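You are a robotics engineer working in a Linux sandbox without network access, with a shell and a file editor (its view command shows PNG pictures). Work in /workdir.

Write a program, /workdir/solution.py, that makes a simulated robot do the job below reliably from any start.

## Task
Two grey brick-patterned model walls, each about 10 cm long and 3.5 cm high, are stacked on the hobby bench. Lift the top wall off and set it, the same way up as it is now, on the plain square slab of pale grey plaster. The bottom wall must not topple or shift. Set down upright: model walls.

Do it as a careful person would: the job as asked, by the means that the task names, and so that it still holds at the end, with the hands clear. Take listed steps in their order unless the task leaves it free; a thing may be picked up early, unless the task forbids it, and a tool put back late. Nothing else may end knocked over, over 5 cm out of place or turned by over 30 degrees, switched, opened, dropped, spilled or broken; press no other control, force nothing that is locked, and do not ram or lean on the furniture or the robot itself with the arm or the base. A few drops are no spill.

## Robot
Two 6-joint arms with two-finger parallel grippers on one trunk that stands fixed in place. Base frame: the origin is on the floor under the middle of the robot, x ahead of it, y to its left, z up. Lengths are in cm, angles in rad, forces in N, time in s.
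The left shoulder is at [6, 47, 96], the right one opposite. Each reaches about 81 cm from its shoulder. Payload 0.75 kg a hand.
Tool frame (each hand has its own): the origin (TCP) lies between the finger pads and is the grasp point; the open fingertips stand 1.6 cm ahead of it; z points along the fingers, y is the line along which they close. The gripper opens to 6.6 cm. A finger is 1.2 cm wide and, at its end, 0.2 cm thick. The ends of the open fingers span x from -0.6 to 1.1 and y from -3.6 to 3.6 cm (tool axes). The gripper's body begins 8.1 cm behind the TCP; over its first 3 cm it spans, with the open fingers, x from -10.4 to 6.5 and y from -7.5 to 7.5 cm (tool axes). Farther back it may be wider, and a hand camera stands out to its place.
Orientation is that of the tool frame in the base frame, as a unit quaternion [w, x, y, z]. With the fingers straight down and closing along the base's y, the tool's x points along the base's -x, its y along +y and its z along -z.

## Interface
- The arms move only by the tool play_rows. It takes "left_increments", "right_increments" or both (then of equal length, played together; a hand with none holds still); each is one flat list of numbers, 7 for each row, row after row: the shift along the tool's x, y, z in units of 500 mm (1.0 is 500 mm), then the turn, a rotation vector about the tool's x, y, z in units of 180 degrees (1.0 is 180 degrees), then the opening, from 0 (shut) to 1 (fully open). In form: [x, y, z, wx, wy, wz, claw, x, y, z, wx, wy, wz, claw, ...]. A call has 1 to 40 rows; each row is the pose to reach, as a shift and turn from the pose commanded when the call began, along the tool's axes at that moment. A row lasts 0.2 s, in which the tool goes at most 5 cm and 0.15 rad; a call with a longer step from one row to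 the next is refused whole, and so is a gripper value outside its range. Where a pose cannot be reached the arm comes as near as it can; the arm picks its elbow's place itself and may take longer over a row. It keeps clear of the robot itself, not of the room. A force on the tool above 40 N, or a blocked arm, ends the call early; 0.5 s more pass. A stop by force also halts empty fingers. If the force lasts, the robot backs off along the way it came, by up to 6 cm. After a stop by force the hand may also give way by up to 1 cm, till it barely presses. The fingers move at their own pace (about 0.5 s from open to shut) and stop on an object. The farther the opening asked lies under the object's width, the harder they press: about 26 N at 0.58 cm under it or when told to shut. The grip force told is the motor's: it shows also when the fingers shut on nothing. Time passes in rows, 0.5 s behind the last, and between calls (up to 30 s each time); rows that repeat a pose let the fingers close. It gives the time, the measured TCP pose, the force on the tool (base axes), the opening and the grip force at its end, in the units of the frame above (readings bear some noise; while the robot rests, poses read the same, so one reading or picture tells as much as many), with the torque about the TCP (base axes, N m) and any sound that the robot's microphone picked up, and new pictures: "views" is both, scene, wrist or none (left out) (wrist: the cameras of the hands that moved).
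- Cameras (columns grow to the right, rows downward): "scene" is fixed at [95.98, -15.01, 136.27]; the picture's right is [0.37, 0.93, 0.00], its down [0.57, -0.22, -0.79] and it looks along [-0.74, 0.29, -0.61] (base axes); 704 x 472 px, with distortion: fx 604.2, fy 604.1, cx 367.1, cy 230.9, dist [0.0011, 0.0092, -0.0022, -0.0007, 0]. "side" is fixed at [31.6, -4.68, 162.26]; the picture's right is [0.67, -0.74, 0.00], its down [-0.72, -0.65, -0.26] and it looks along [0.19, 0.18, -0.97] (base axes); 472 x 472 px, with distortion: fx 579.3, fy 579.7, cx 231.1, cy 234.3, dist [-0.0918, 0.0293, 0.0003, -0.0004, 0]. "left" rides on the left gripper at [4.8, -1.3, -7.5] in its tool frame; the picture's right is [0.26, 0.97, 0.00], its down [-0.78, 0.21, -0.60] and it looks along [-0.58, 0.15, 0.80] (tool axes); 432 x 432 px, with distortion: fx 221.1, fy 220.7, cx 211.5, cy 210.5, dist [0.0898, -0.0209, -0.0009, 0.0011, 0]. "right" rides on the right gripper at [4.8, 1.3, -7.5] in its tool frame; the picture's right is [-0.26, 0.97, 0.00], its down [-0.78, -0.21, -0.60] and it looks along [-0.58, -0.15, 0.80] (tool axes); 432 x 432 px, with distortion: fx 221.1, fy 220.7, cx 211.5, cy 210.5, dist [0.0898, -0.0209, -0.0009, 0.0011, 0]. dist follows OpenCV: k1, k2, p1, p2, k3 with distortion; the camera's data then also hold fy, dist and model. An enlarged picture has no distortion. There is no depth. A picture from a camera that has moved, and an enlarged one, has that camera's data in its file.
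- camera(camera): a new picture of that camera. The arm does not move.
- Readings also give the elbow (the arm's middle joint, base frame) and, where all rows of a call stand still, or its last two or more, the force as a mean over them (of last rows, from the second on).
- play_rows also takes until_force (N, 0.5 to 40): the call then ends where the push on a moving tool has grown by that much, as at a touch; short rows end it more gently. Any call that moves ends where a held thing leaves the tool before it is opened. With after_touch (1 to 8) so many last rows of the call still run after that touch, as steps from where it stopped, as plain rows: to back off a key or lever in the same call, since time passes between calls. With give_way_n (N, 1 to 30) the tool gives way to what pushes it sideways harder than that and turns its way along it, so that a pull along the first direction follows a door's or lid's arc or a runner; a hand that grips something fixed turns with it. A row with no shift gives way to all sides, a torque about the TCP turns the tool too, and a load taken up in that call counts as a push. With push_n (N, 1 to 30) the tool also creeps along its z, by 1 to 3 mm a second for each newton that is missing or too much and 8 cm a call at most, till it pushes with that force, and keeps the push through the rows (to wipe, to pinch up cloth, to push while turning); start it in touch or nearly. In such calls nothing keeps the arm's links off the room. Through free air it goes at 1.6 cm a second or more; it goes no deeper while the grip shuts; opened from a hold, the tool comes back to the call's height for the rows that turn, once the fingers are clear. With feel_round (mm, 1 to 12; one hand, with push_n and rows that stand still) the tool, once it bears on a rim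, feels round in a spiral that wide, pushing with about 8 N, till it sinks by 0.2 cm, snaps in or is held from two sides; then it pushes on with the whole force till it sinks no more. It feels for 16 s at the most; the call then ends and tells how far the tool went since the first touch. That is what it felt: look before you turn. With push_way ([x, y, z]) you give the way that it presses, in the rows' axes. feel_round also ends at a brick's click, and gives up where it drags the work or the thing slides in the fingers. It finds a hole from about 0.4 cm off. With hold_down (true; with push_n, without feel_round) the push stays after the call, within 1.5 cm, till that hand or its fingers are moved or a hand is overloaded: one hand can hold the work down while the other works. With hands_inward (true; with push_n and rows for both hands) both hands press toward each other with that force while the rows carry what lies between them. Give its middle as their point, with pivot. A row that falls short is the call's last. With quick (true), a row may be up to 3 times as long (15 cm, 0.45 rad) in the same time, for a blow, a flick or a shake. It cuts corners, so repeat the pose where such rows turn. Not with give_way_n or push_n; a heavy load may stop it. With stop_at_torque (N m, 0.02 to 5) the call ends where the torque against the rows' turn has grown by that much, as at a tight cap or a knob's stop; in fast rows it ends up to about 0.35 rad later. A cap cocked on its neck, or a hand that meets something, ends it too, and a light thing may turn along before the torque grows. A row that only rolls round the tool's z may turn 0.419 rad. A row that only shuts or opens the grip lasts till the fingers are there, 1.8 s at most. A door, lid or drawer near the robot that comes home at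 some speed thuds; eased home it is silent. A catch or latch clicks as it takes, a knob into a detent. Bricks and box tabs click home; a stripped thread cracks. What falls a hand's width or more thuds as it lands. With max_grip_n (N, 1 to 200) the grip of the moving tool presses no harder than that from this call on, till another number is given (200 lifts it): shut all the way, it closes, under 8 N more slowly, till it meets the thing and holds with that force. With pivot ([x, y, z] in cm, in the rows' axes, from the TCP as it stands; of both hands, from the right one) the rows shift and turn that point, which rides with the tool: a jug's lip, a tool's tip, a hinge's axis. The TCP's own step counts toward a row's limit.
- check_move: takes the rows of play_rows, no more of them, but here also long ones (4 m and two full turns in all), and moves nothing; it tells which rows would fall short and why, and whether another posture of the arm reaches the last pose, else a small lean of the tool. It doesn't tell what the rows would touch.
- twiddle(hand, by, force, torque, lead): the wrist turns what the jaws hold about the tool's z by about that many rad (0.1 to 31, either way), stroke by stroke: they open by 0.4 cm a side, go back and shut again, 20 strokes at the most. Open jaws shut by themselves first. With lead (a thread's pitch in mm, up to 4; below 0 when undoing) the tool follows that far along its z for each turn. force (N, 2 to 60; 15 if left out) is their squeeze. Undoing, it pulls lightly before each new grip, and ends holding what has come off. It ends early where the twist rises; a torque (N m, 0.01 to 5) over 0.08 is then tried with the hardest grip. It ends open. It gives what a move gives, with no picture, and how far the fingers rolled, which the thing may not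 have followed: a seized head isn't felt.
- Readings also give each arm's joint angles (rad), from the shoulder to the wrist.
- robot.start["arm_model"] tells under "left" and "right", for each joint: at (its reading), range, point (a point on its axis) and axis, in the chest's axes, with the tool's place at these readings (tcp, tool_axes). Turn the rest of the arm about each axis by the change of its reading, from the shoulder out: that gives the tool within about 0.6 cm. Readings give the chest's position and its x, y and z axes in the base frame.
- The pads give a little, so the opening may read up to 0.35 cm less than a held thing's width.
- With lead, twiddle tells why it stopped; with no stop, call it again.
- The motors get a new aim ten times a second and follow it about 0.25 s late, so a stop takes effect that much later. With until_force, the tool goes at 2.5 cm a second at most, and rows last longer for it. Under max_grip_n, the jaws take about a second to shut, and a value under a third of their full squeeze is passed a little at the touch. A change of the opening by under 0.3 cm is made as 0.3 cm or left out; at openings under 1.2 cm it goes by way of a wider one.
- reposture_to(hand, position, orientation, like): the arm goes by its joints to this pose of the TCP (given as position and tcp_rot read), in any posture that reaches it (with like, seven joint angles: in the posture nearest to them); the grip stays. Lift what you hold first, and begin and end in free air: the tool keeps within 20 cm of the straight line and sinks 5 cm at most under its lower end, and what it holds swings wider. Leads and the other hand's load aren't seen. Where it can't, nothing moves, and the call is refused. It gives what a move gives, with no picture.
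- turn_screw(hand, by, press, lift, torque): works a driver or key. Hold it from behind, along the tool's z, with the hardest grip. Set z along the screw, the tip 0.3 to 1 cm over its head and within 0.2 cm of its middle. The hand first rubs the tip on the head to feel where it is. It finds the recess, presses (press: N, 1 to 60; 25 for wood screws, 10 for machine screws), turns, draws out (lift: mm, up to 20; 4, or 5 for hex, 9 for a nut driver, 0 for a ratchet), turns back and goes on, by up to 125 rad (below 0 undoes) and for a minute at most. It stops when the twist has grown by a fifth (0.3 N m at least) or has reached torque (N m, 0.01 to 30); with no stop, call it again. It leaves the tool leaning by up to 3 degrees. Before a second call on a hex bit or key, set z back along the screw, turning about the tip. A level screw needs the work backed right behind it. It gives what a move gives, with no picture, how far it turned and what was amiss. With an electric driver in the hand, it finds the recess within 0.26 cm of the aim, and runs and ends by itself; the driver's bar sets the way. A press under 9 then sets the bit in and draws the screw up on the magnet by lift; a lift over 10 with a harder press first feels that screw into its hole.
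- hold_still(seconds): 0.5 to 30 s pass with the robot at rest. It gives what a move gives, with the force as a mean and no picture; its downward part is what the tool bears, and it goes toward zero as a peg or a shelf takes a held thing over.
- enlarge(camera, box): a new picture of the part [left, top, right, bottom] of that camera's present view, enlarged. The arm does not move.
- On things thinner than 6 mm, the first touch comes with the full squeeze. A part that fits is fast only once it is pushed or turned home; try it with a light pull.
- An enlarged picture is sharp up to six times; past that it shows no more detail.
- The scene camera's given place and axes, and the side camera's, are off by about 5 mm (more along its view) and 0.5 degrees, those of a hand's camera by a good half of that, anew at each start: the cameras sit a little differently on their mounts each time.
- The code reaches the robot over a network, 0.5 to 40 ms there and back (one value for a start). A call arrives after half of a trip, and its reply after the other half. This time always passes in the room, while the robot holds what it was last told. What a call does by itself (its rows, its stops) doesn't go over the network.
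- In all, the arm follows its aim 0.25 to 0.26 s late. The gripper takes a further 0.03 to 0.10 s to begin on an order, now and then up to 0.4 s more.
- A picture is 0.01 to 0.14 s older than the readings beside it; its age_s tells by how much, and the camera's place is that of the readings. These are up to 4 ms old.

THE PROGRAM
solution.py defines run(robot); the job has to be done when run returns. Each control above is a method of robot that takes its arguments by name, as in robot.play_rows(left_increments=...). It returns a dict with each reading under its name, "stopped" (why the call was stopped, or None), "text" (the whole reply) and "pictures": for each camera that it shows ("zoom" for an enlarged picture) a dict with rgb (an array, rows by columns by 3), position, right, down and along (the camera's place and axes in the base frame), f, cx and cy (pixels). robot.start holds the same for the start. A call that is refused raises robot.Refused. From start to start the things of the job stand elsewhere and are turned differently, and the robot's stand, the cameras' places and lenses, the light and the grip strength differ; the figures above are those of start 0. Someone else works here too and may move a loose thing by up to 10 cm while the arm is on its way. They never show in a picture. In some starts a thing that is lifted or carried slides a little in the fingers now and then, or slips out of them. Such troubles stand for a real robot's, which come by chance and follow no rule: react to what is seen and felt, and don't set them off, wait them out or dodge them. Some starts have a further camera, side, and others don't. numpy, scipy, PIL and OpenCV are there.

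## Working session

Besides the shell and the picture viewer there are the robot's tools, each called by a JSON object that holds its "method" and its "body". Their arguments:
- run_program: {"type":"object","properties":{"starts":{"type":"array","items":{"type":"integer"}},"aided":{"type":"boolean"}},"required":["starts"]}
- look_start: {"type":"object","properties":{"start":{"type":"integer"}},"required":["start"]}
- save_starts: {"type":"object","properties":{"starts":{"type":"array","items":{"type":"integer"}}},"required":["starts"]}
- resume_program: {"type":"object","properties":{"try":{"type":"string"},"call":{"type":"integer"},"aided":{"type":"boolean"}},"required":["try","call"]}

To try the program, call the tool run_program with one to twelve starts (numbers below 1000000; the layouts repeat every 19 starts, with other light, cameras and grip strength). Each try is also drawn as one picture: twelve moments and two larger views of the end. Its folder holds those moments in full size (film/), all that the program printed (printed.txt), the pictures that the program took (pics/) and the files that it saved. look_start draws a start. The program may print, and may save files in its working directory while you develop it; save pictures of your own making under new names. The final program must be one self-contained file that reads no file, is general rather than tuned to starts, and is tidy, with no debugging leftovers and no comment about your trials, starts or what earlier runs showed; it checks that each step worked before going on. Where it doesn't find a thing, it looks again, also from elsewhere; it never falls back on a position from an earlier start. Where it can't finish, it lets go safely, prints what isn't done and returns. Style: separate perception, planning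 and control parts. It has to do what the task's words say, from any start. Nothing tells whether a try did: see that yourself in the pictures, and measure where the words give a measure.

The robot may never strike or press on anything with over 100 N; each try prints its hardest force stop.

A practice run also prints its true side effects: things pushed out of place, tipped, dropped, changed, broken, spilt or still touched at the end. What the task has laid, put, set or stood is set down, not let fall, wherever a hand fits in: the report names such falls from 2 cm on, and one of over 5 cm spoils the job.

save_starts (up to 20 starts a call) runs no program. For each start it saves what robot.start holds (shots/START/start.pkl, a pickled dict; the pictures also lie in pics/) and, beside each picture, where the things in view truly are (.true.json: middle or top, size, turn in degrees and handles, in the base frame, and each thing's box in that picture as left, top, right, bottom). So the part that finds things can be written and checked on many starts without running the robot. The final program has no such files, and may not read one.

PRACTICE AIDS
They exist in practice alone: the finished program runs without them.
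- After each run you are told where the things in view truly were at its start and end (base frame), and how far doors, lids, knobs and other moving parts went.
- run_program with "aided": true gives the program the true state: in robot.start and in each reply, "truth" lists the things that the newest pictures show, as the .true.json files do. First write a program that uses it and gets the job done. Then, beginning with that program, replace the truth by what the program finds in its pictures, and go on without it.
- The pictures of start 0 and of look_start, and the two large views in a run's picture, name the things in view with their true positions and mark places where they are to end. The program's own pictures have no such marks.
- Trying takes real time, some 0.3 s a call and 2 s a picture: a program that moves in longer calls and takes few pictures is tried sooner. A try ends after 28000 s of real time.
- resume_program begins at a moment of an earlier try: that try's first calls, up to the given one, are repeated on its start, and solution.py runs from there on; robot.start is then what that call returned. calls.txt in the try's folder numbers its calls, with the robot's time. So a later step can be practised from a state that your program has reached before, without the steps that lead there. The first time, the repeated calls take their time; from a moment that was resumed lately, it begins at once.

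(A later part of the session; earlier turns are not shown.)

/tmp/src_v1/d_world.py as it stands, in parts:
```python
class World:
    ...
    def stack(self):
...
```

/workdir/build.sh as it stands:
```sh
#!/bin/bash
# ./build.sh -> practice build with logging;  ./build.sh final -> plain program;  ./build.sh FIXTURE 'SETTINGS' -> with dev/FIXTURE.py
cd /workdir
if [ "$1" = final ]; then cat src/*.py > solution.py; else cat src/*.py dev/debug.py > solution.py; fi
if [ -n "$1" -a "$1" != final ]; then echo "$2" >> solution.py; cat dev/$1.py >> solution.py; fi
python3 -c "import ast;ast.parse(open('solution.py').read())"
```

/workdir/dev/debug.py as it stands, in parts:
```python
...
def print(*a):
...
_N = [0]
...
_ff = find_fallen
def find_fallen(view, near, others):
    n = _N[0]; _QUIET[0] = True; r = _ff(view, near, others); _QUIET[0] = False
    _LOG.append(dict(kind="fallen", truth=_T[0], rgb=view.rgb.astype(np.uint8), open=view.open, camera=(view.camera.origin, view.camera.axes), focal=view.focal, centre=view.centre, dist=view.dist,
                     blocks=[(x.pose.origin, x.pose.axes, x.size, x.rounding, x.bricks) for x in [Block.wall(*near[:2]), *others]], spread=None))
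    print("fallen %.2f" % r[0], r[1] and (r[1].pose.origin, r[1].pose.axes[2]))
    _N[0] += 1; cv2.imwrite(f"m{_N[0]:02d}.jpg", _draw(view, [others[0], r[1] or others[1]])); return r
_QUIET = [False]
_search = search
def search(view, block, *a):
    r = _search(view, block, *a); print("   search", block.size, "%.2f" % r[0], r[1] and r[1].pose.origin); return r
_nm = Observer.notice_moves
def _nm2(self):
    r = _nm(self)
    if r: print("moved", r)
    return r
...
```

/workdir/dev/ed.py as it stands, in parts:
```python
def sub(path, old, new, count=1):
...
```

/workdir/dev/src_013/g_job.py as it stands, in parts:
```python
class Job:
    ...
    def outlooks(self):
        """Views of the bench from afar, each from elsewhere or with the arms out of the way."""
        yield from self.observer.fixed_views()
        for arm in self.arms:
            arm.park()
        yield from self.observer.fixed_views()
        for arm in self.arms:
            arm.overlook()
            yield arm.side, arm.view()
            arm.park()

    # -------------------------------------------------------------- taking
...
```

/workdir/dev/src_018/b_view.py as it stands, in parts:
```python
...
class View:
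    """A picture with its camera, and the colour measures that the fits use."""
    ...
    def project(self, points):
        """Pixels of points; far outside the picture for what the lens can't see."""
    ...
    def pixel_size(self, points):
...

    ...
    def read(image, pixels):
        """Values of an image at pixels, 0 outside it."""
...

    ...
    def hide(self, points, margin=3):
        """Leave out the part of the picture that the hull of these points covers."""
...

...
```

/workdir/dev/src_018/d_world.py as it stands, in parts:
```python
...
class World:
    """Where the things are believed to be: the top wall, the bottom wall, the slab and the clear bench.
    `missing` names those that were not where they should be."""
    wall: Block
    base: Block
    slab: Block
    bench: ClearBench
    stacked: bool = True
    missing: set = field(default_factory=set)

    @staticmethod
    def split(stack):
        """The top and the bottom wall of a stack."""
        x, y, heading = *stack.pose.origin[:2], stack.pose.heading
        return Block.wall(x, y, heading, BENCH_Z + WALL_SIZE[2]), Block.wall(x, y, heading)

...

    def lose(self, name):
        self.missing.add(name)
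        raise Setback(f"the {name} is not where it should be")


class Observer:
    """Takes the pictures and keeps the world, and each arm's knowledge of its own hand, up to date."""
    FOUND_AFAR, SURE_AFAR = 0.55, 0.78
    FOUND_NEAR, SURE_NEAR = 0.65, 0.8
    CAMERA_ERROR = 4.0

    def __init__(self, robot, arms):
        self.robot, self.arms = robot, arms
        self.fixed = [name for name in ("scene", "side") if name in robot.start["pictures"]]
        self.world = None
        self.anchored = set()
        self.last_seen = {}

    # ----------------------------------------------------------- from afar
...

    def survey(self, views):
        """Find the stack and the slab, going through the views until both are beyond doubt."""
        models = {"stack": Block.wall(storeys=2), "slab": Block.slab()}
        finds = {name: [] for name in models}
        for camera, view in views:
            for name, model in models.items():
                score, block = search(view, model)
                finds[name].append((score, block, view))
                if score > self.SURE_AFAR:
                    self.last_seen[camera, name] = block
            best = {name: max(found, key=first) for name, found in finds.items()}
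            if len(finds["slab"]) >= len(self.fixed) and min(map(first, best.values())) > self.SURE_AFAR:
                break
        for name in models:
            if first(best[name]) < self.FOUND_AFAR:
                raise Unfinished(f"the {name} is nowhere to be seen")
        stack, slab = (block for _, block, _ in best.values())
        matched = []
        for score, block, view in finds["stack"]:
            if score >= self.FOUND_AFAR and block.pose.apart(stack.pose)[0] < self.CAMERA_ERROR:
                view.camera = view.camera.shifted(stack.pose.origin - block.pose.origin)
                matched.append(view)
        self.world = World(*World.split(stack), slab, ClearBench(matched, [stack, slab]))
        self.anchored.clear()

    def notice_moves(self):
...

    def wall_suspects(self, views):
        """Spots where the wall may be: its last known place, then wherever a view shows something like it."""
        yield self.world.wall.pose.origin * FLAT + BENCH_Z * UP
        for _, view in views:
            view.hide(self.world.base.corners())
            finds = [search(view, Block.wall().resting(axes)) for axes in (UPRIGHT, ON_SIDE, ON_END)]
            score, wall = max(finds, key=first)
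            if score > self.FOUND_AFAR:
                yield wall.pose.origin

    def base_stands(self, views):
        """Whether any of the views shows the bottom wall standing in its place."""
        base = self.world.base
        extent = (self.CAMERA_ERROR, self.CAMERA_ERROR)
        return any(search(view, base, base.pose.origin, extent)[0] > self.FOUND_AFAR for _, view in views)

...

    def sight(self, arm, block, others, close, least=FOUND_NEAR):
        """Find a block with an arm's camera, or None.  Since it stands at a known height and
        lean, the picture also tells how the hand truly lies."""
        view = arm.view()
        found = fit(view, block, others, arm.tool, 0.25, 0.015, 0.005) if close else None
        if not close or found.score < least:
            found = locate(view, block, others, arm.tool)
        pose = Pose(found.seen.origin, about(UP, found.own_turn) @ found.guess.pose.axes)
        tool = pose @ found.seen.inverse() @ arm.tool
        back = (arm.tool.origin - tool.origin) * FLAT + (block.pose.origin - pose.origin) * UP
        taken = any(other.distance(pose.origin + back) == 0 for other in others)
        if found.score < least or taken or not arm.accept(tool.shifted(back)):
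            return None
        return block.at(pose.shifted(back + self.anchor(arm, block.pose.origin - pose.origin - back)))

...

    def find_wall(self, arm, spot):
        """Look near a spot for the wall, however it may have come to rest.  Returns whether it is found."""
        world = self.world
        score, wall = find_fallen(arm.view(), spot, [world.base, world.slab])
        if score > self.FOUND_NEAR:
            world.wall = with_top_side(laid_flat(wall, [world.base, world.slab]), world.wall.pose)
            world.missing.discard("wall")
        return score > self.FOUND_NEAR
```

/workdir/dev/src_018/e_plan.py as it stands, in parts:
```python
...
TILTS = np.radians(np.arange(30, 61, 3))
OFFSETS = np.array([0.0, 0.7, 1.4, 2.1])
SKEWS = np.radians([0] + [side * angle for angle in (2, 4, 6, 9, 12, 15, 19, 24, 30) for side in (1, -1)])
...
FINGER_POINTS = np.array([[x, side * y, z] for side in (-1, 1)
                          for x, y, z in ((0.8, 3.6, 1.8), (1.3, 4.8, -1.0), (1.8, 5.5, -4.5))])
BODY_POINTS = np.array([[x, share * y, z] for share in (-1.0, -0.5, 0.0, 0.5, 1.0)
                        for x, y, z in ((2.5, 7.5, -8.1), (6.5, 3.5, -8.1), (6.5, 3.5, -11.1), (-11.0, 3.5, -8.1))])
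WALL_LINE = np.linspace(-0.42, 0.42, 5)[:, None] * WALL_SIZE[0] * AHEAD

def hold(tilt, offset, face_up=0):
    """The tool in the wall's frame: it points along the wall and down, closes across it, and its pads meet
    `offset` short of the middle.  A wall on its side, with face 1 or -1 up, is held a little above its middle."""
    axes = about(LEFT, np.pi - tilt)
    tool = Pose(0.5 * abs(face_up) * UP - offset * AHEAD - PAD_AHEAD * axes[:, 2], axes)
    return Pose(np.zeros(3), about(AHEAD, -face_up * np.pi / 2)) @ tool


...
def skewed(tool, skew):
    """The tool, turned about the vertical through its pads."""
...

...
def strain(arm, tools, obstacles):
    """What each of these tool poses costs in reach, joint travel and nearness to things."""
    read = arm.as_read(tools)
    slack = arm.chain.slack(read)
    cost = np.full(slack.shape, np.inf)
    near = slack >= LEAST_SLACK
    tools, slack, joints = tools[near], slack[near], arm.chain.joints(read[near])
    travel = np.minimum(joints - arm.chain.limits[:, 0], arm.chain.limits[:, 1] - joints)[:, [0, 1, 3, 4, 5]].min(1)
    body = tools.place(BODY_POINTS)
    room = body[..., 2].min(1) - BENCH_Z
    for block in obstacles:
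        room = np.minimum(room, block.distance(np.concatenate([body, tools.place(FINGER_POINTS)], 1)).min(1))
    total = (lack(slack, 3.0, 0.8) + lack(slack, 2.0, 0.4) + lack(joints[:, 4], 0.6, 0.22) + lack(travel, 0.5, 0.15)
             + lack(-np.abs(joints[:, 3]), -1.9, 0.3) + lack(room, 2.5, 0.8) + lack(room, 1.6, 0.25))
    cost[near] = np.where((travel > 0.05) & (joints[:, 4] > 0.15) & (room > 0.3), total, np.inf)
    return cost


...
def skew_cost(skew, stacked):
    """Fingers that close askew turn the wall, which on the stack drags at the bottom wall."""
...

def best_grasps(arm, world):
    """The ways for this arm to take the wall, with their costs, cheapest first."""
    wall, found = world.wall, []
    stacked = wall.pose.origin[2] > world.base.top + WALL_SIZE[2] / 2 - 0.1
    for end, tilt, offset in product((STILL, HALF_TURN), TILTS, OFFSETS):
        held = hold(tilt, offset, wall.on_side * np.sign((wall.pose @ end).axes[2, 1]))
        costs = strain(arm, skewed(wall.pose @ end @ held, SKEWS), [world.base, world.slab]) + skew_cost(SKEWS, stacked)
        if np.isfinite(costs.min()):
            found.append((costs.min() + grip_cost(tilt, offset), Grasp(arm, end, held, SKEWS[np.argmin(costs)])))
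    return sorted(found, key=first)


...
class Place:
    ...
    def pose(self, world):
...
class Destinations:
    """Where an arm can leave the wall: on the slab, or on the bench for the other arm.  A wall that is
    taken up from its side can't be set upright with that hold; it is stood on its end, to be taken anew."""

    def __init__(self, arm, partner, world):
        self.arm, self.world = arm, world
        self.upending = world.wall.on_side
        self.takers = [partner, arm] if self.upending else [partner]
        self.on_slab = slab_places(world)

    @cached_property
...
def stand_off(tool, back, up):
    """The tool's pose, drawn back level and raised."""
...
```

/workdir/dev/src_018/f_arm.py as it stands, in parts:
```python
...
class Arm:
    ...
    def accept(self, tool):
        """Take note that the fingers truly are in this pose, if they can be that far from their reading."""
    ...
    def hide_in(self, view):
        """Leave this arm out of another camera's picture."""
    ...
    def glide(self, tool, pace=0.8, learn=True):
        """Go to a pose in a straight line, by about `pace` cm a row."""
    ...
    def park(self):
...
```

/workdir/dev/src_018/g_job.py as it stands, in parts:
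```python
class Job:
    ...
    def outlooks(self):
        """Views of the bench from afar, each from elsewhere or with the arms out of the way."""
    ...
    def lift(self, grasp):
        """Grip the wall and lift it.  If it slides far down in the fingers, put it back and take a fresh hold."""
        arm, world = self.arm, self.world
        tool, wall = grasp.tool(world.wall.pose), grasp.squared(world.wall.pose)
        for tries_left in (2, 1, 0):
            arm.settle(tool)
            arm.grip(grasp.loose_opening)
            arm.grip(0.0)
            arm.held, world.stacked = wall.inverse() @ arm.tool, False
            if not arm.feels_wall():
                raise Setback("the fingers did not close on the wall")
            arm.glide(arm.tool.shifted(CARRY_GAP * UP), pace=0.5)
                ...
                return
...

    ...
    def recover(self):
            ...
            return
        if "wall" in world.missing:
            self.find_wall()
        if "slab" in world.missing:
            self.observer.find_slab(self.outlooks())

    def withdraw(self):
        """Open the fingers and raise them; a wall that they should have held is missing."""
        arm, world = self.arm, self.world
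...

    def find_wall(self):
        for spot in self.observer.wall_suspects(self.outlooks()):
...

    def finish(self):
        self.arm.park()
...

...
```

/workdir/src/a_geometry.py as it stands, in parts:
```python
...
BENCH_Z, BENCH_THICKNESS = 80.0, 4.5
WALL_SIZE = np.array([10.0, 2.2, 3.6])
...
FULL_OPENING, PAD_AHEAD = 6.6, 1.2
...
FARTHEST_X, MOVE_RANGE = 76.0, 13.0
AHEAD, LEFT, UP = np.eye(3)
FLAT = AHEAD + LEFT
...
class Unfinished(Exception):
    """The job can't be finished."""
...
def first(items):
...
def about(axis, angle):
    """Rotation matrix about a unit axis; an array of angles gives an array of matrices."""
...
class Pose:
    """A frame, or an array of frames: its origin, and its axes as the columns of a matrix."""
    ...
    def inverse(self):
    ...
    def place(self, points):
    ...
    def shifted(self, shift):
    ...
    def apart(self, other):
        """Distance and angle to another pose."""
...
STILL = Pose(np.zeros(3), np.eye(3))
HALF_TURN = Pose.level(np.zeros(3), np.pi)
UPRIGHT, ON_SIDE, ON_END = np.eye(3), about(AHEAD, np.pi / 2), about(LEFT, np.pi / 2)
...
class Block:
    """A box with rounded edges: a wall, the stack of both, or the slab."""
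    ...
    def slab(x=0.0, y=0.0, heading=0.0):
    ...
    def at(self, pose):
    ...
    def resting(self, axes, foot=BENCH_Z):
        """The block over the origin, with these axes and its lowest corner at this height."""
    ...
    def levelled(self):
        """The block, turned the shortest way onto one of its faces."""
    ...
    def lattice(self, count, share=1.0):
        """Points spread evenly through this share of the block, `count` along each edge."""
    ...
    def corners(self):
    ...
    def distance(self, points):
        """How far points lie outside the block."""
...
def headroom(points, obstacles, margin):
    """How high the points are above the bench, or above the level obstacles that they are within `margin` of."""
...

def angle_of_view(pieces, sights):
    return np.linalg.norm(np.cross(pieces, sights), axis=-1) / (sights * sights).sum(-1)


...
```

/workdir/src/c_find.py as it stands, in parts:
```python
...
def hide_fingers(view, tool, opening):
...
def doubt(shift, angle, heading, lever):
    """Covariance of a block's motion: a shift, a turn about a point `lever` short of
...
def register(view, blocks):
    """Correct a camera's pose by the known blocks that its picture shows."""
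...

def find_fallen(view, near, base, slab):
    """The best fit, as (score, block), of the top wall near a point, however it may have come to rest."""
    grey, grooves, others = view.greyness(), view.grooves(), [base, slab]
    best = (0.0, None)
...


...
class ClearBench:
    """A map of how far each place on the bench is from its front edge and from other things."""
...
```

```bash
cd /workdir; diff dev/src_018/a_geometry.py src/a_geometry.py; grep -n "def laid_flat" -A22 dev/src_013/*.py dev/src_018/*.py | head -70; ls runs | tail -30; cat dev/test_plan.py
```

```text
150,151c150,151
<     def on_side(self):
<         return np.argmax(np.abs(self.pose.axes[2])) == 1
---
>     def level(self):
>         return np.abs(self.pose.axes[2]).max() > 0.99999
dev/src_018/c_find.py:225:def laid_flat(wall, others):
dev/src_018/c_find.py-226-    """A wall that nearly lies flat on a face, set exactly so on what is under it."""
dev/src_018/c_find.py-227-    flat = wall.levelled()
dev/src_018/c_find.py-228-    if flat.pose.apart(wall.pose)[1] > 0.12:
dev/src_018/c_find.py-229-        return wall
dev/src_018/c_find.py-230-    return flat.at(flat.pose.shifted(-headroom(flat.lattice(7), others, -0.5) * UP))
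dev/src_018/c_find.py-231-
dev/src_018/c_find.py-232-
dev/src_018/c_find.py-233-def with_top_side(wall, before):
dev/src_018/c_find.py-234-    """The wall looks the same either way up.  Its top is taken to be where the shortest
dev/src_018/c_find.py-235-    turn from its former pose has brought it, which is the way that it has toppled."""
dev/src_018/c_find.py-236-    flips = [wall.pose.axes * signs for signs in ([1, 1, 1], [1, -1, -1], [-1, 1, -1], [-1, -1, 1])]
dev/src_018/c_find.py-237-    way = np.tanh(np.linalg.norm((wall.pose.origin - before.origin) * FLAT)) * unit((wall.pose.origin - before.origin) * FLAT)
dev/src_018/c_find.py-238-    axes = max(flips, key=lambda axes: np.trace(before.axes.T @ axes) + 0.5 * way @ axes @ before.axes[2])
dev/src_018/c_find.py-239-    return wall.at(Pose(wall.pose.origin, axes))
dev/src_018/c_find.py-240-
dev/src_018/c_find.py-241-
dev/src_018/c_find.py-242-def settle_on_bench(view, block, others=()):
dev/src_018/c_find.py-243-    """Refine the place and heading of a block in a fixed camera's picture."""
dev/src_018/c_find.py-244-    spread = np.diag([1.0, 1.0, 1e-3, 1e-4, 1e-4, 0.2]) ** 2
dev/src_018/c_find.py-245-    vector, agreed = align(view, block_marks(view, block, others), block.pose.origin, spread)
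dev/src_018/c_find.py-246-    return block.moved(small_motion(vector, block.pose.origin)), agreed
dev/src_018/c_find.py-247-
015_start66
015_start70
016_start10
016_start12
016_start13
016_start17
017_start10
017_start12
017_start13
017_start14
017_start16
017_start17
017_start18
017_start4
017_start6
017_start7
017_start8
017_start9
018_start10
018_start12
018_start13
018_start14
018_start16
018_start17
018_start18
018_start2
018_start4
018_start7
018_start8
018_start9
exec(open('/workdir/dev/lib.py').read())
from types import SimpleNamespace as NS
np.set_printoptions(suppress=True,precision=1,linewidth=170)
mode=sys.argv[1]; rng=np.random.default_rng(int(sys.argv[2]) if len(sys.argv)>2 else 0)
for i in range(19):
    s=pickle.load(open(f'shots/{i}/start.pkl','rb'));T=truth(i)
    try: m=pickle.load(open(f'/tmp/bench{i}.pkl','rb'))
    except Exception:
        v=View(s['pictures']['scene'])
        B=[search(v,m) for m in(Block.wall(storeys=2),Block.slab())]
        v.camera=v.camera.shifted(T[0].pose.origin-B[0][1].pose.origin);d=Pose(T[0].pose.origin-B[0][1].pose.origin,np.eye(3))
        m=ClearBench([v],[b.moved(d) for _,b in B]);pickle.dump(m,open(f'/tmp/bench{i}.pkl','wb'))
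    x,y=T[0].pose.origin[:2];h=T[0].pose.heading
    w=NS(wall=Block.wall(x,y,h,83.6),base=Block.wall(x,y,h),slab=T[1],bench=m)
    if mode=='lying':
        for _ in range(200):
            p=T[0].pose.origin+rng.uniform(.2,.8)*(T[1].pose.origin-T[0].pose.origin)+rng.normal(0,3,3)
            w.wall=Block.wall().resting(about(UP,h+rng.normal(0,.6))@about(AHEAD,rng.choice([-1,1])*np.pi/2)).moved(STILL.shifted(p*FLAT))
            if headroom(w.wall.lattice(7),[w.base,w.slab],0.3)>-.1 and p[0]>51: break
    arms=[NS(side=k,chain=Chain(s,k),as_read=lambda t:t) for k in('left','right')]
    t0=time.time();out=f'{i} wall {w.wall.pose.origin[:2]} slab {T[1].pose.origin[:2]}'
    for leg in range(4):
        g=choose_grasp(arms,w)
        if g is None: out+=' NONE';break
        o=arms[g.arm is arms[0]];H=g.held;P=Destinations(g.arm,o,w).best(H,g.squared(w.wall.pose));c,p=P.cost,P.pose(w)
        ch=g.arm.chain;a,b=g.tool(w.wall.pose),p@H
        out+=f'\n    {g.arm.side} tilt {np.degrees(np.arcsin(H.axes[0,2])):.0f} off {-H.place(1.2*UP)[0]:.1f} skew {np.degrees(g.skew):.0f} slack {ch.slack(a):.1f} q{ch.joints(a)[3:]} -> {p.origin} slack {ch.slack(b):.1f} q{ch.joints(b)[3:]} c {c:.1f}'
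        w.wall=w.wall.at(p)
        if P.on_slab:break
    print(out,'%.1fs'%(time.time()-t0))
```

```bash
cd /workdir && python3 - <<'E'
import sys; sys.path.insert(0,'dev')
from ed import sub
# ---- geometry
sub('src/a_geometry.py','''def angle_of_view(pieces, sights):''','''def dropped(block, supports):
    """The block, let fall straight down onto one of its faces."""
    flat = block.levelled()
    return flat.at(flat.pose.shifted(-headroom(flat.lattice(7), supports, -0.5) * UP))


def angle_of_view(pieces, sights):''')
# ---- world
sub('src/d_world.py','''    `missing` names those that were not where they should be."""
    wall: Block
    base: Block
    slab: Block
    bench: ClearBench
''','''    `relief` tells the side of the top wall's frame that has the raised bricks, and `missing` names the
    things that were not where they should be."""
    wall: Block
    base: Block
    slab: Block
    bench: ClearBench
    relief: float
''')
sub('src/d_world.py','''    def lose(self, name):''','''    def take_up(self, frame):
        """Note that the wall is gripped, and known by this frame from now on."""
        self.relief *= np.sign(frame.axes[:, 1] @ self.wall.pose.axes[:, 1])
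        self.wall, self.stacked = self.wall.at(frame), False

    def lose(self, name):''')
sub('src/d_world.py','''    CAMERA_ERROR = 4.0
''','''    FOUND_FALLEN, SURE_FALLEN = 0.75, 0.95
    CAMERA_ERROR = 4.0
''')
sub('src/d_world.py','''    def survey(self, views):
        """Find the stack and the slab, going through the views until both are beyond doubt."""
        models = {"stack": Block.wall(storeys=2), "slab": Block.slab()}
        finds = {name: [] for name in models}
        for camera, view in views:
            for name, model in models.items():
                score, block = search(view, model)
                finds[name].append((score, block, view))
                if score > self.SURE_AFAR:
                    self.last_seen[camera, name] = block
''','''    def enlarged(self, camera, view, spot):
        """A closer picture of what a camera's latest view shows round a spot, or None if that is out of it."""
        middle, half = view.project(spot), (MOVE_RANGE + 2.0) / view.pixel_size(spot)[0]
        box = np.clip([middle - half, middle + half], 0, view.open.shape[::-1]).astype(int)
        if (box[1] - box[0]).min() < max(half, 20):
            return None
        near = View(self.robot.enlarge(camera=camera, box=box.ravel().tolist())["pictures"]["zoom"], view.camera)
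        for arm in self.arms:
            if arm.side == camera:
                hide_fingers(near, arm.tool, arm.width)
            else:
                arm.hide_in(near)
        return near

    def survey(self, views):
        """Find the stack and the slab, going through the views until both are beyond doubt."""
        models = {"stack": Block.wall(storeys=2), "slab": Block.slab()}
        finds, raised_side = {name: [] for name in models}, np.zeros(3)
        for camera, view in views:
            for name, model in models.items():
                score, block = search(view, model)
                finds[name].append((score, block, view))
                if score > self.SURE_AFAR:
                    self.last_seen[camera, name] = block
                if score > self.SURE_AFAR and block.bricks:
                    raised_side += self.raised_side(camera, view, block)
''')
sub('src/d_world.py','''        self.world = World(*World.split(stack), slab, ClearBench(matched, [stack, slab]))
        self.anchored.clear()
''','''        bench = ClearBench(matched, [stack, slab])
        self.world = World(*World.split(stack), slab, bench, np.clip(raised_side @ stack.pose.axes[:, 1], -1, 1))
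        self.anchored.clear()

    def raised_side(self, camera, view, stack):
        """The way that the top wall's raised bricks face, as a vector that is the shorter the less clear this is."""
        near = self.enlarged(camera, view, stack.pose.origin)
        if near is None:
            return np.zeros(3)
        register(near, [stack])
        return relief(near, World.split(stack)[0]) * stack.pose.axes[:, 1]
''')
s=open('src/d_world.py').read()
a=s.index('    def wall_suspects('); b=s.index('    def base_stands(')
s=s[:a]+'''    def find_wall(self, views):
        """Look for the top wall, however it may have come to rest, till it and its top side are beyond doubt."""
        world = self.world
        score, wall, finds = 0.0, world.wall, []
        for camera, view in views:
            for spot in self.wall_suspects(view, wall):
                finds += self.inspect(camera, view, spot)
                score, wall, _ = max(finds, key=first, default=(score, wall, None))
                if score > self.SURE_FALLEN:
                    break
            side = sum(raised_side @ wall.pose.axes[:, 1] for _, other, raised_side in finds
                       if other.pose.apart(wall.pose)[0] < self.CAMERA_ERROR)
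            if score > self.SURE_FALLEN and abs(side) > 0.5:
                break
        if not finds:
            raise Unfinished("the top wall is nowhere to be seen")
        world.wall = with_top_side(wall, world.wall.pose, world.relief * np.clip(side, -1, 1))
        world.missing.discard("wall")

    def wall_suspects(self, view, wall):
        """Spots where the wall may be: where it was seen last, where the view shows its like, by the bottom wall."""
        spots = [wall.pose.origin * FLAT + (BENCH_Z + 2.0) * UP]
        yield spots[0]
        view.hide(self.world.base.corners())
        likes = [search(view, Block.wall().resting(axes)) for axes in (UPRIGHT, ON_SIDE, ON_END)]
        for block in [like for score, like in likes if score > self.FOUND_AFAR] + [self.world.base]:
            if np.linalg.norm(block.pose.origin - spots, axis=1).min() > MOVE_RANGE / 2:
                spots.append(block.pose.origin)
                yield spots[-1]

    def inspect(self, camera, view, spot):
        """What a closer picture of a spot shows of the wall: nothing, or its score, pose and raised side."""
        world, near = self.world, self.enlarged(camera, view, spot)
        if near is None:
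            return []
        register(near, [world.slab, world.base])
        score, wall = find_fallen(near, spot, world.base, world.slab)
        return [(score, wall, relief(near, wall) * wall.pose.axes[:, 1])] if score > self.FOUND_FALLEN else []

'''+s[b:]
a=s.index('    def find_wall(self, arm, spot):')
s=s[:a]+'''    def sight_dropped(self, arm):
        """Look whether the missing wall has merely dropped straight down."""
        world = self.world
        others = [world.slab, world.base]
        wall = self.sight(arm, dropped(world.wall, others), others, False, self.SURE_NEAR, within=2.0)
        if wall:
            world.wall = wall
            world.missing.discard("wall")
'''
open('src/d_world.py','w').write(s)
sub('src/d_world.py','def sight(self, arm, block, others, close, least=FOUND_NEAR):','def sight(self, arm, block, others, close, least=FOUND_NEAR, within=np.inf):')
sub('src/d_world.py','''        if found.score < least or taken or not arm.accept(tool.shifted(back)):''','''        astray = np.linalg.norm(pose.origin + back - block.pose.origin) > within
        if found.score < least or taken or astray or not arm.accept(tool.shifted(back)):''')
# ---- plan
sub('src/e_plan.py','''def hold(tilt, offset, face_up=0):
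    """The tool in the wall's frame: it points along the wall and down, closes across it, and its pads meet
    `offset` short of the middle.  A wall on its side, with face 1 or -1 up, is held a little above its middle."""
    axes = about(LEFT, np.pi - tilt)
    tool = Pose(0.5 * abs(face_up) * UP - offset * AHEAD - PAD_AHEAD * axes[:, 2], axes)
    return Pose(np.zeros(3), about(AHEAD, -face_up * np.pi / 2)) @ tool
''','''def quarter_rolls(wall):
    """By how many quarter turns about its length a wall in this pose has toppled; none if it stands on end."""
    x, y, z = wall.axes[2]
    return 0 if abs(x) > 0.7 else round(np.arctan2(y, z) / (np.pi / 2))


def hold(tilt, offset, rolls=0):
    """The tool in the frame of a wall that has toppled by so many quarter turns: it points along the wall and down,
    closes across it, and its pads meet `offset` short of the middle, and a little above it if the wall lies flat."""
    axes = about(LEFT, np.pi - tilt)
    tool = Pose(0.5 * (rolls % 2) * UP - offset * AHEAD - PAD_AHEAD * axes[:, 2], axes)
    return Pose(np.zeros(3), about(AHEAD, -rolls * np.pi / 2)) @ tool
''')
sub('src/e_plan.py','''    body = tools.place(BODY_POINTS)
    room = body[..., 2].min(1) - BENCH_Z
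    for block in obstacles:
        room = np.minimum(room, block.distance(np.concatenate([body, tools.place(FINGER_POINTS)], 1)).min(1))
''','''    body, fingers = tools.place(BODY_POINTS), tools.place(FINGER_POINTS)
    room = np.where(fingers[..., 2].min(1) > BENCH_Z, body[..., 2].min(1) - BENCH_Z, 0.0)
    for block in obstacles:
        room = np.minimum(room, block.distance(np.concatenate([body, fingers], 1)).min(1))
''')
sub('src/e_plan.py','''def best_grasps(arm, world):
    """The ways for this arm to take the wall, with their costs, cheapest first."""
    wall, found = world.wall, []
    stacked = wall.pose.origin[2] > world.base.top + WALL_SIZE[2] / 2 - 0.1
    for end, tilt, offset in product((STILL, HALF_TURN), TILTS, OFFSETS):
        held = hold(tilt, offset, wall.on_side * np.sign((wall.pose @ end).axes[2, 1]))
        costs = strain(arm, skewed(wall.pose @ end @ held, SKEWS), [world.base, world.slab]) + skew_cost(SKEWS, stacked)
''','''def swing_cost(walls, obstacles):
    """The wall mustn't come close to an obstacle as it is turned from the first of these poses to another."""
    rooms = np.array([block.distance(walls.place(WALL_LINE)).min(-1) for block in obstacles])
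    return np.where((rooms > np.minimum(rooms[:, :1] - 0.1, 3.0)).all(0), 0.0, np.inf)


def best_grasps(arm, world):
    """The ways for this arm to take the wall, with their costs, cheapest first."""
    wall, obstacles, found = world.wall.pose, [world.base, world.slab], []
    stacked = wall.origin[2] > world.base.top + WALL_SIZE[2] / 2 - 0.1
    for end, tilt, offset in product((STILL, HALF_TURN), TILTS, OFFSETS):
        held = hold(tilt, offset, quarter_rolls(wall @ end))
        tools = skewed(wall @ end @ held, SKEWS)
        costs = strain(arm, tools, obstacles) + skew_cost(SKEWS, stacked) + swing_cost(tools @ held.inverse(), obstacles)
''')
sub('src/e_plan.py','''A wall that is
    taken up from its side can't''','''A wall that has
    toppled can't''')
sub('src/e_plan.py','self.upending = world.wall.on_side','self.upending = quarter_rolls(world.wall.pose) != 0')
# ---- job
sub('src/g_job.py','''            view = arm.view()
            arm.park()
            yield arm.side, view
''','''            yield arm.side, arm.view()
            arm.park()
''')
sub('src/g_job.py','''            arm.held, world.stacked = wall.inverse() @ arm.tool, False
''','''            arm.held = wall.inverse() @ arm.tool
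            world.take_up(wall)
''')
s=open('src/g_job.py').read()
a=s.index('    def find_wall(self):'); b=s.index('    def finish(')
s=s[:a]+s[b:]
open('src/g_job.py','w').write(s)
sub('src/g_job.py','''        if "wall" in world.missing:
            self.find_wall()
''','''        if "wall" in world.missing:
            arm.glide(stand_off(arm.tool, 6.0, 0.0), pace=1.2)
            self.observer.sight_dropped(arm)
        if "wall" in world.missing:
            arm.park()
            self.observer.find_wall(self.outlooks())
''')
# ---- debug
s=open('dev/debug.py').read()
s=s.replace('''def find_fallen(view, near, others):
    n = _N[0]; _QUIET[0] = True; r = _ff(view, near, others); _QUIET[0] = False''','''def find_fallen(view, near, base, slab):
    others = [base, slab]
    n = _N[0]; _QUIET[0] = True; r = _ff(view, near, base, slab); _QUIET[0] = False''')
s=s.replace('''_QUIET = [False]
''','''_QUIET = [False]
_rel = relief
def relief(view, wall):
    r = _rel(view, wall); print("   relief %.2f" % r, r * wall.pose.axes[:, 1]); return r
_wts = with_top_side
def with_top_side(wall, before, like):
    r = _wts(wall, before, like); print("top side: like %.2f" % like, "z", r.pose.axes[:, 2], "rolls", quarter_rolls(r.pose)); return r
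''')
open('dev/debug.py','w').write(s)
E
./build.sh && for m in stack lying; do timeout 250 python3 dev/test_plan.py $m > /tmp/plan_$m.txt 2>&1 & done; wait; cat /tmp/plan_stack.txt | cut -c1-150; grep -c NONE /tmp/plan_lying.txt; tail -30 /tmp/plan_lying.txt | cut -c1-150
```

```text
0 wall [54.7 15. ] slab [54.9  0.8]
    left tilt 39 off -0.0 skew 0 slack 8.1 q[ 0.8  1.  -1.6] -> [54.9  0.8 83.6] slack 6.1 q[ 0.3  0.6 -0.5] c 1.2 0.1s
1 wall [51.9  5. ] slab [62.9 -4.4]
    right tilt 51 off 0.7 skew 0 slack 2.9 q[ 0.9  0.9 -1.4] -> [62.9 -4.4 83.6] slack 5.4 q[ 0.8  0.5 -1.1] c 2.8 1.1s
2 wall [61.7 15. ] slab [53.5  0.2]
    left tilt 45 off -0.0 skew 2 slack 2.7 q[ 0.8  1.2 -1.5] -> [53.5  0.2 83.6] slack 7.3 q[ 0.8  0.5 -1.1] c 0.9 0.1s
3 wall [58.  11.2] slab [56.6 -2.8]
    left tilt 42 off -0.0 skew 0 slack 4.0 q[ 0.8  1.1 -1.5] -> [56.6 -2.8 83.6] slack 3.6 q[ 0.1  0.5 -0.1] c 3.3 0.3s
4 wall [58.  7.] slab [ 65.1 -11.2]
    left tilt 48 off -0.0 skew 0 slack 3.1 q[ 0.9  1.1 -1.5] -> [52.  -6.  81.8] slack 2.8 q[ 0.8  0.8 -1.2] c 20.0
    right tilt 39 off -0.0 skew 0 slack 5.3 q[ 0.7  1.  -1.5] -> [ 65.1 -11.2  83.6] slack 4.7 q[ 0.   0.6 -0. ] c 2.5 2.9s
5 wall [67.2 15. ] slab [58.6 -2.8]
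    left tilt 57 off 0.7 skew 15 slack 2.3 q[ 1.   1.  -1.5] -> [58.6 -2.8 83.6] slack 5.1 q[ 1.1  0.4 -1.4] c 3.7 0.1s
6 wall [53.9 15. ] slab [ 55.9 -15.6]
    left tilt 33 off -0.0 skew 0 slack 8.0 q[ 0.6  1.  -1.5] -> [52.   2.4 81.8] slack 3.8 q[ 0.6  1.  -1.2] c 18.5
    right tilt 45 off -0.0 skew -9 slack 4.9 q[ 0.8  0.7 -1.2] -> [ 55.9 -15.6  83.6] slack 12.9 q[ 1.1  0.6 -1.6] c 0.3 2.5s
7 wall [58.  5.] slab [63.1 -8.8]
    right tilt 60 off 0.7 skew -12 slack 2.0 q[ 1.1  0.7 -1.4] -> [63.1 -8.8 83.6] slack 8.3 q[ 1.5  0.5 -1.8] c 1.6 0.7s
8 wall [58.  16.1] slab [65.9 -8. ]
    left tilt 45 off -0.0 skew 0 slack 6.0 q[ 0.9  1.1 -1.6] -> [53.  -2.4 81.8] slack 3.8 q[ 0.8  0.8 -1.2] c 21.4
    right tilt 45 off -0.0 skew -9 slack 5.3 q[ 0.9  0.9 -1.5] -> [65.9 -8.  83.6] slack 3.9 q[ 0.2  0.5 -0.3] c 3.7 3.2s
9 wall [63.  14.8] slab [ 60.6 -15.4]
    left tilt 48 off -0.0 skew 6 slack 2.7 q[ 0.9  1.1 -1.5] -> [57.   1.2 81.8] slack 3.1 q[ 0.9  0.9 -1.4] c 27.5
    right tilt 48 off -0.0 skew -30 slack 4.4 q[ 0.8  0.6 -1.1] -> [ 60.6 -15.4  83.6] slack 9.8 q[ 1.1  0.6 -1.5] c 0.2 1.2s
10 wall [58.  12.7] slab [ 58.1 -12.4]
    left tilt 42 off -0.0 skew 0 slack 4.6 q[ 0.8  1.1 -1.5] -> [52.   0.  81.8] slack 5.5 q[ 0.8  0.8 -1.3] c 18.1
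    right tilt 42 off -0.0 skew -9 slack 4.4 q[ 0.8  0.9 -1.3] -> [ 58.1 -12.4  83.6] slack 9.7 q[ 0.8  0.6 -1.3] c 0.4 2.1s
11 wall [58.  23.7] slab [59.8  1.5]
    left tilt 42 off -0.0 skew 0 slack 7.5 q[ 0.8  1.2 -1.7] -> [59.8  1.5 83.6] slack 4.0 q[ 0.2  0.5 -0.3] c 3.0 0.5s
12 wall [58.   3.4] slab [ 64.2 -19.3]
    right tilt 57 off 0.7 skew -12 slack 2.5 q[ 1.   0.8 -1.4] -> [ 64.2 -19.3  83.6] slack 11.1 q[ 1.5  0.6 -1.9] c 0.4 1.2s
13 wall [58.  5.] slab [ 60.7 -20.2]
    right tilt 60 off 0.7 skew -12 slack 2.0 q[ 1.1  0.7 -1.4] -> [ 60.7 -20.2  83.6] slack 13.2 q[ 1.5  0.8 -2.1] c 0.2 1.4s
14 wall [53.9 10. ] slab [ 58.6 -10.6]
    left tilt 57 off 0.7 skew 0 slack 9.2 q[ 1.2  1.  -1.9] -> [ 58.  -10.   83.6] slack 1.9 q[ 0.   0.3 -0. ] c 13.6 1.2s
15 wall [58.  12.8] slab [55.4  0. ]
    left tilt 42 off -0.0 skew 0 slack 4.6 q[ 0.8  1.1 -1.5] -> [55.4  0.  83.6] slack 5.8 q[ 0.5  0.5 -0.7] c 1.5 0.1s
16 wall [63.1 10. ] slab [ 64.7 -19.4]
    left tilt 51 off 0.7 skew 9 slack 2.4 q[ 0.9  1.  -1.4] -> [53.  -2.4 81.8] slack 5.3 q[ 1.   0.7 -1.5] c 17.4
    right tilt 42 off -0.0 skew -9 slack 4.9 q[ 0.8  0.9 -1.4] -> [ 64.7 -19.4  83.6] slack 7.9 q[ 0.7  0.6 -1.1] c 0.7 3.4s
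17 wall [58.  14.9] slab [ 64.3 -12.9]
    left tilt 42 off -0.0 skew 0 slack 5.3 q[ 0.8  1.1 -1.6] -> [52.   0.  81.8] slack 5.5 q[ 0.8  0.8 -1.3] c 19.1
    right tilt 42 off -0.0 skew -9 slack 4.3 q[ 0.8  0.9 -1.3] -> [ 64.3 -12.9  83.6] slack 6.3 q[ 0.5  0.5 -0.8] c 1.5 2.8s
18 wall [53.7 10. ] slab [ 60.4 -13.8]
    right tilt 60 off 0.7 skew -12 slack 2.3 q[ 1.1  0.6 -1.3] -> [ 60.4 -13.8  83.6] slack 12.7 q[ 1.7  0.6 -2.1] c 0.3 1.1s
2
    left tilt 42 off 0.7 skew 30 slack 2.0 q[ 0.4  0.7 -0.6] -> [59.  22.8 85. ] slack 9.8 q[-1.   1.  -1.4] c 71.8
    left tilt 48 off -0.0 skew 0 slack 12.9 q[0.9 0.6 1.7] -> [57.   1.2 81.8] slack 3.1 q[ 0.9  0.9 -1.4] c 29.9
    right tilt 48 off -0.0 skew -30 slack 4.4 q[ 0.8  0.6 -1.1] -> [ 60.6 -15.4  83.6] slack 9.8 q[ 1.1  0.6 -1.5] c 0.2 3.1s
10 wall [51.2 -3.8] slab [ 58.1 -12.4]
    right tilt 39 off -0.0 skew 0 slack 7.1 q[ 0.8  0.8 -1.4] -> [ 61.  -22.8  85. ] slack 11.3 q[1.1 0.8 1.4] c 12.1
    right tilt 39 off -0.0 skew 0 slack 10.4 q[-1.1  0.8 -1.4] -> [ 58.1 -12.4  83.6] slack 9.5 q[ 0.7  0.6 -1.1] c 1.4 5.0s
11 wall [62.  14.2] slab [59.8  1.5]
    left tilt 39 off 0.7 skew 4 slack 1.2 q[ 0.7  1.3 -1.4] -> [55.  14.4 85. ] slack 13.0 q[1.2 0.8 1.3] c 13.4
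    left tilt 42 off -0.0 skew 0 slack 10.6 q[-1.   0.9 -1.4] -> [59.8  1.5 83.6] slack 4.0 q[ 0.2  0.5 -0.3] c 4.0 3.5s
12 wall [60.1 -3.8] slab [ 64.2 -19.3]
    right tilt 39 off 1.4 skew 0 slack 5.2 q[ 0.4  0.6 -0.7] -> [54.  -9.6 85. ] slack 10.0 q[-1.1  0.9 -1.4] c 10.7
    right tilt 42 off -0.0 skew 0 slack 9.6 q[1.  0.8 1.5] -> [ 64.2 -19.3  83.6] slack 8.5 q[-0.7  0.6  1.1] c 1.6 3.6s
13 wall [60.4 -5. ] slab [ 60.7 -20.2]
    right tilt 42 off -0.0 skew -12 slack 3.9 q[ 0.6  0.7 -1. ] -> [ 54.  -10.8  85. ] slack 10.6 q[-1.   0.8 -1.5] c 10.4
    right tilt 42 off -0.0 skew 0 slack 10.1 q[1.  0.8 1.5] -> [ 60.7 -20.2  83.6] slack 10.0 q[-0.9  0.7  1.4] c 1.3 3.8s
14 wall [52.  -0.7] slab [ 58.6 -10.6]
    right tilt 39 off -0.0 skew -15 slack 8.5 q[ 0.2  0.4 -0.3] -> [ 54.  -19.2  85. ] slack 13.4 q[-1.1  0.9 -1.2] c 11.5
    right tilt 39 off -0.0 skew 0 slack 17.0 q[1.3 0.7 1.2] -> [ 58.6 -10.6  83.6] slack 8.5 q[-0.6  0.6  0.9] c 1.6 5.9s
15 wall [52.1 12.7] slab [55.4  0. ]
    left tilt 42 off -0.0 skew 30 slack 14.9 q[ 1.1  0.5 -1.5] -> [55.  22.8 85. ] slack 12.9 q[-1.   1.  -1.3] c 11.5
    left tilt 39 off -0.0 skew 0 slack 18.6 q[1.4 0.6 1.2] -> [55.4  0.  83.6] slack 5.6 q[-0.1  0.5  0.1] c 2.9 3.0s
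16 wall [63.3 -6.9] slab [ 64.7 -19.4]
    right tilt 42 off -0.0 skew 0 slack 4.8 q[ 0.   0.5 -0. ] -> [ 55.  -13.2  85. ] slack 9.9 q[-1.   0.9 -1.4] c 11.0
    right tilt 42 off -0.0 skew 0 slack 11.9 q[1.1 0.7 1.5] -> [ 64.7 -19.4  83.6] slack 8.1 q[-0.7  0.6  1.1] c 1.7 4.6s
17 wall [61.3 -0.1] slab [ 64.3 -12.9]
    right tilt 48 off -0.0 skew -30 slack 3.2 q[ 0.5  0.5 -0.7] -> [54.  -9.6 85. ] slack 8.9 q[0.8 0.8 1.7] c 12.0
    right tilt 39 off -0.0 skew 0 slack 9.8 q[-1.1  0.8 -1.4] -> [ 64.3 -12.9  83.6] slack 6.0 q[ 0.3  0.5 -0.4] c 2.5 8.8s
18 wall [55.2 -4.3] slab [ 60.4 -13.8]
    right tilt 39 off -0.0 skew 0 slack 6.4 q[ 0.7  0.7 -1.1] -> [53.  -7.2 85. ] slack 8.8 q[-1.1  0.9 -1.4] c 10.9
    right tilt 42 off -0.0 skew 0 slack 9.4 q[1.  0.8 1.5] -> [ 60.4 -13.8  83.6] slack 8.9 q[-0.8  0.6  1.2] c 1.7 4.2s
```

```bash
cd /workdir && ./build.sh drop 'DROP_SHARE=(.45,.95); DROP_ROLL=(.4,.7)' && echo ok
```

```text
ok
```

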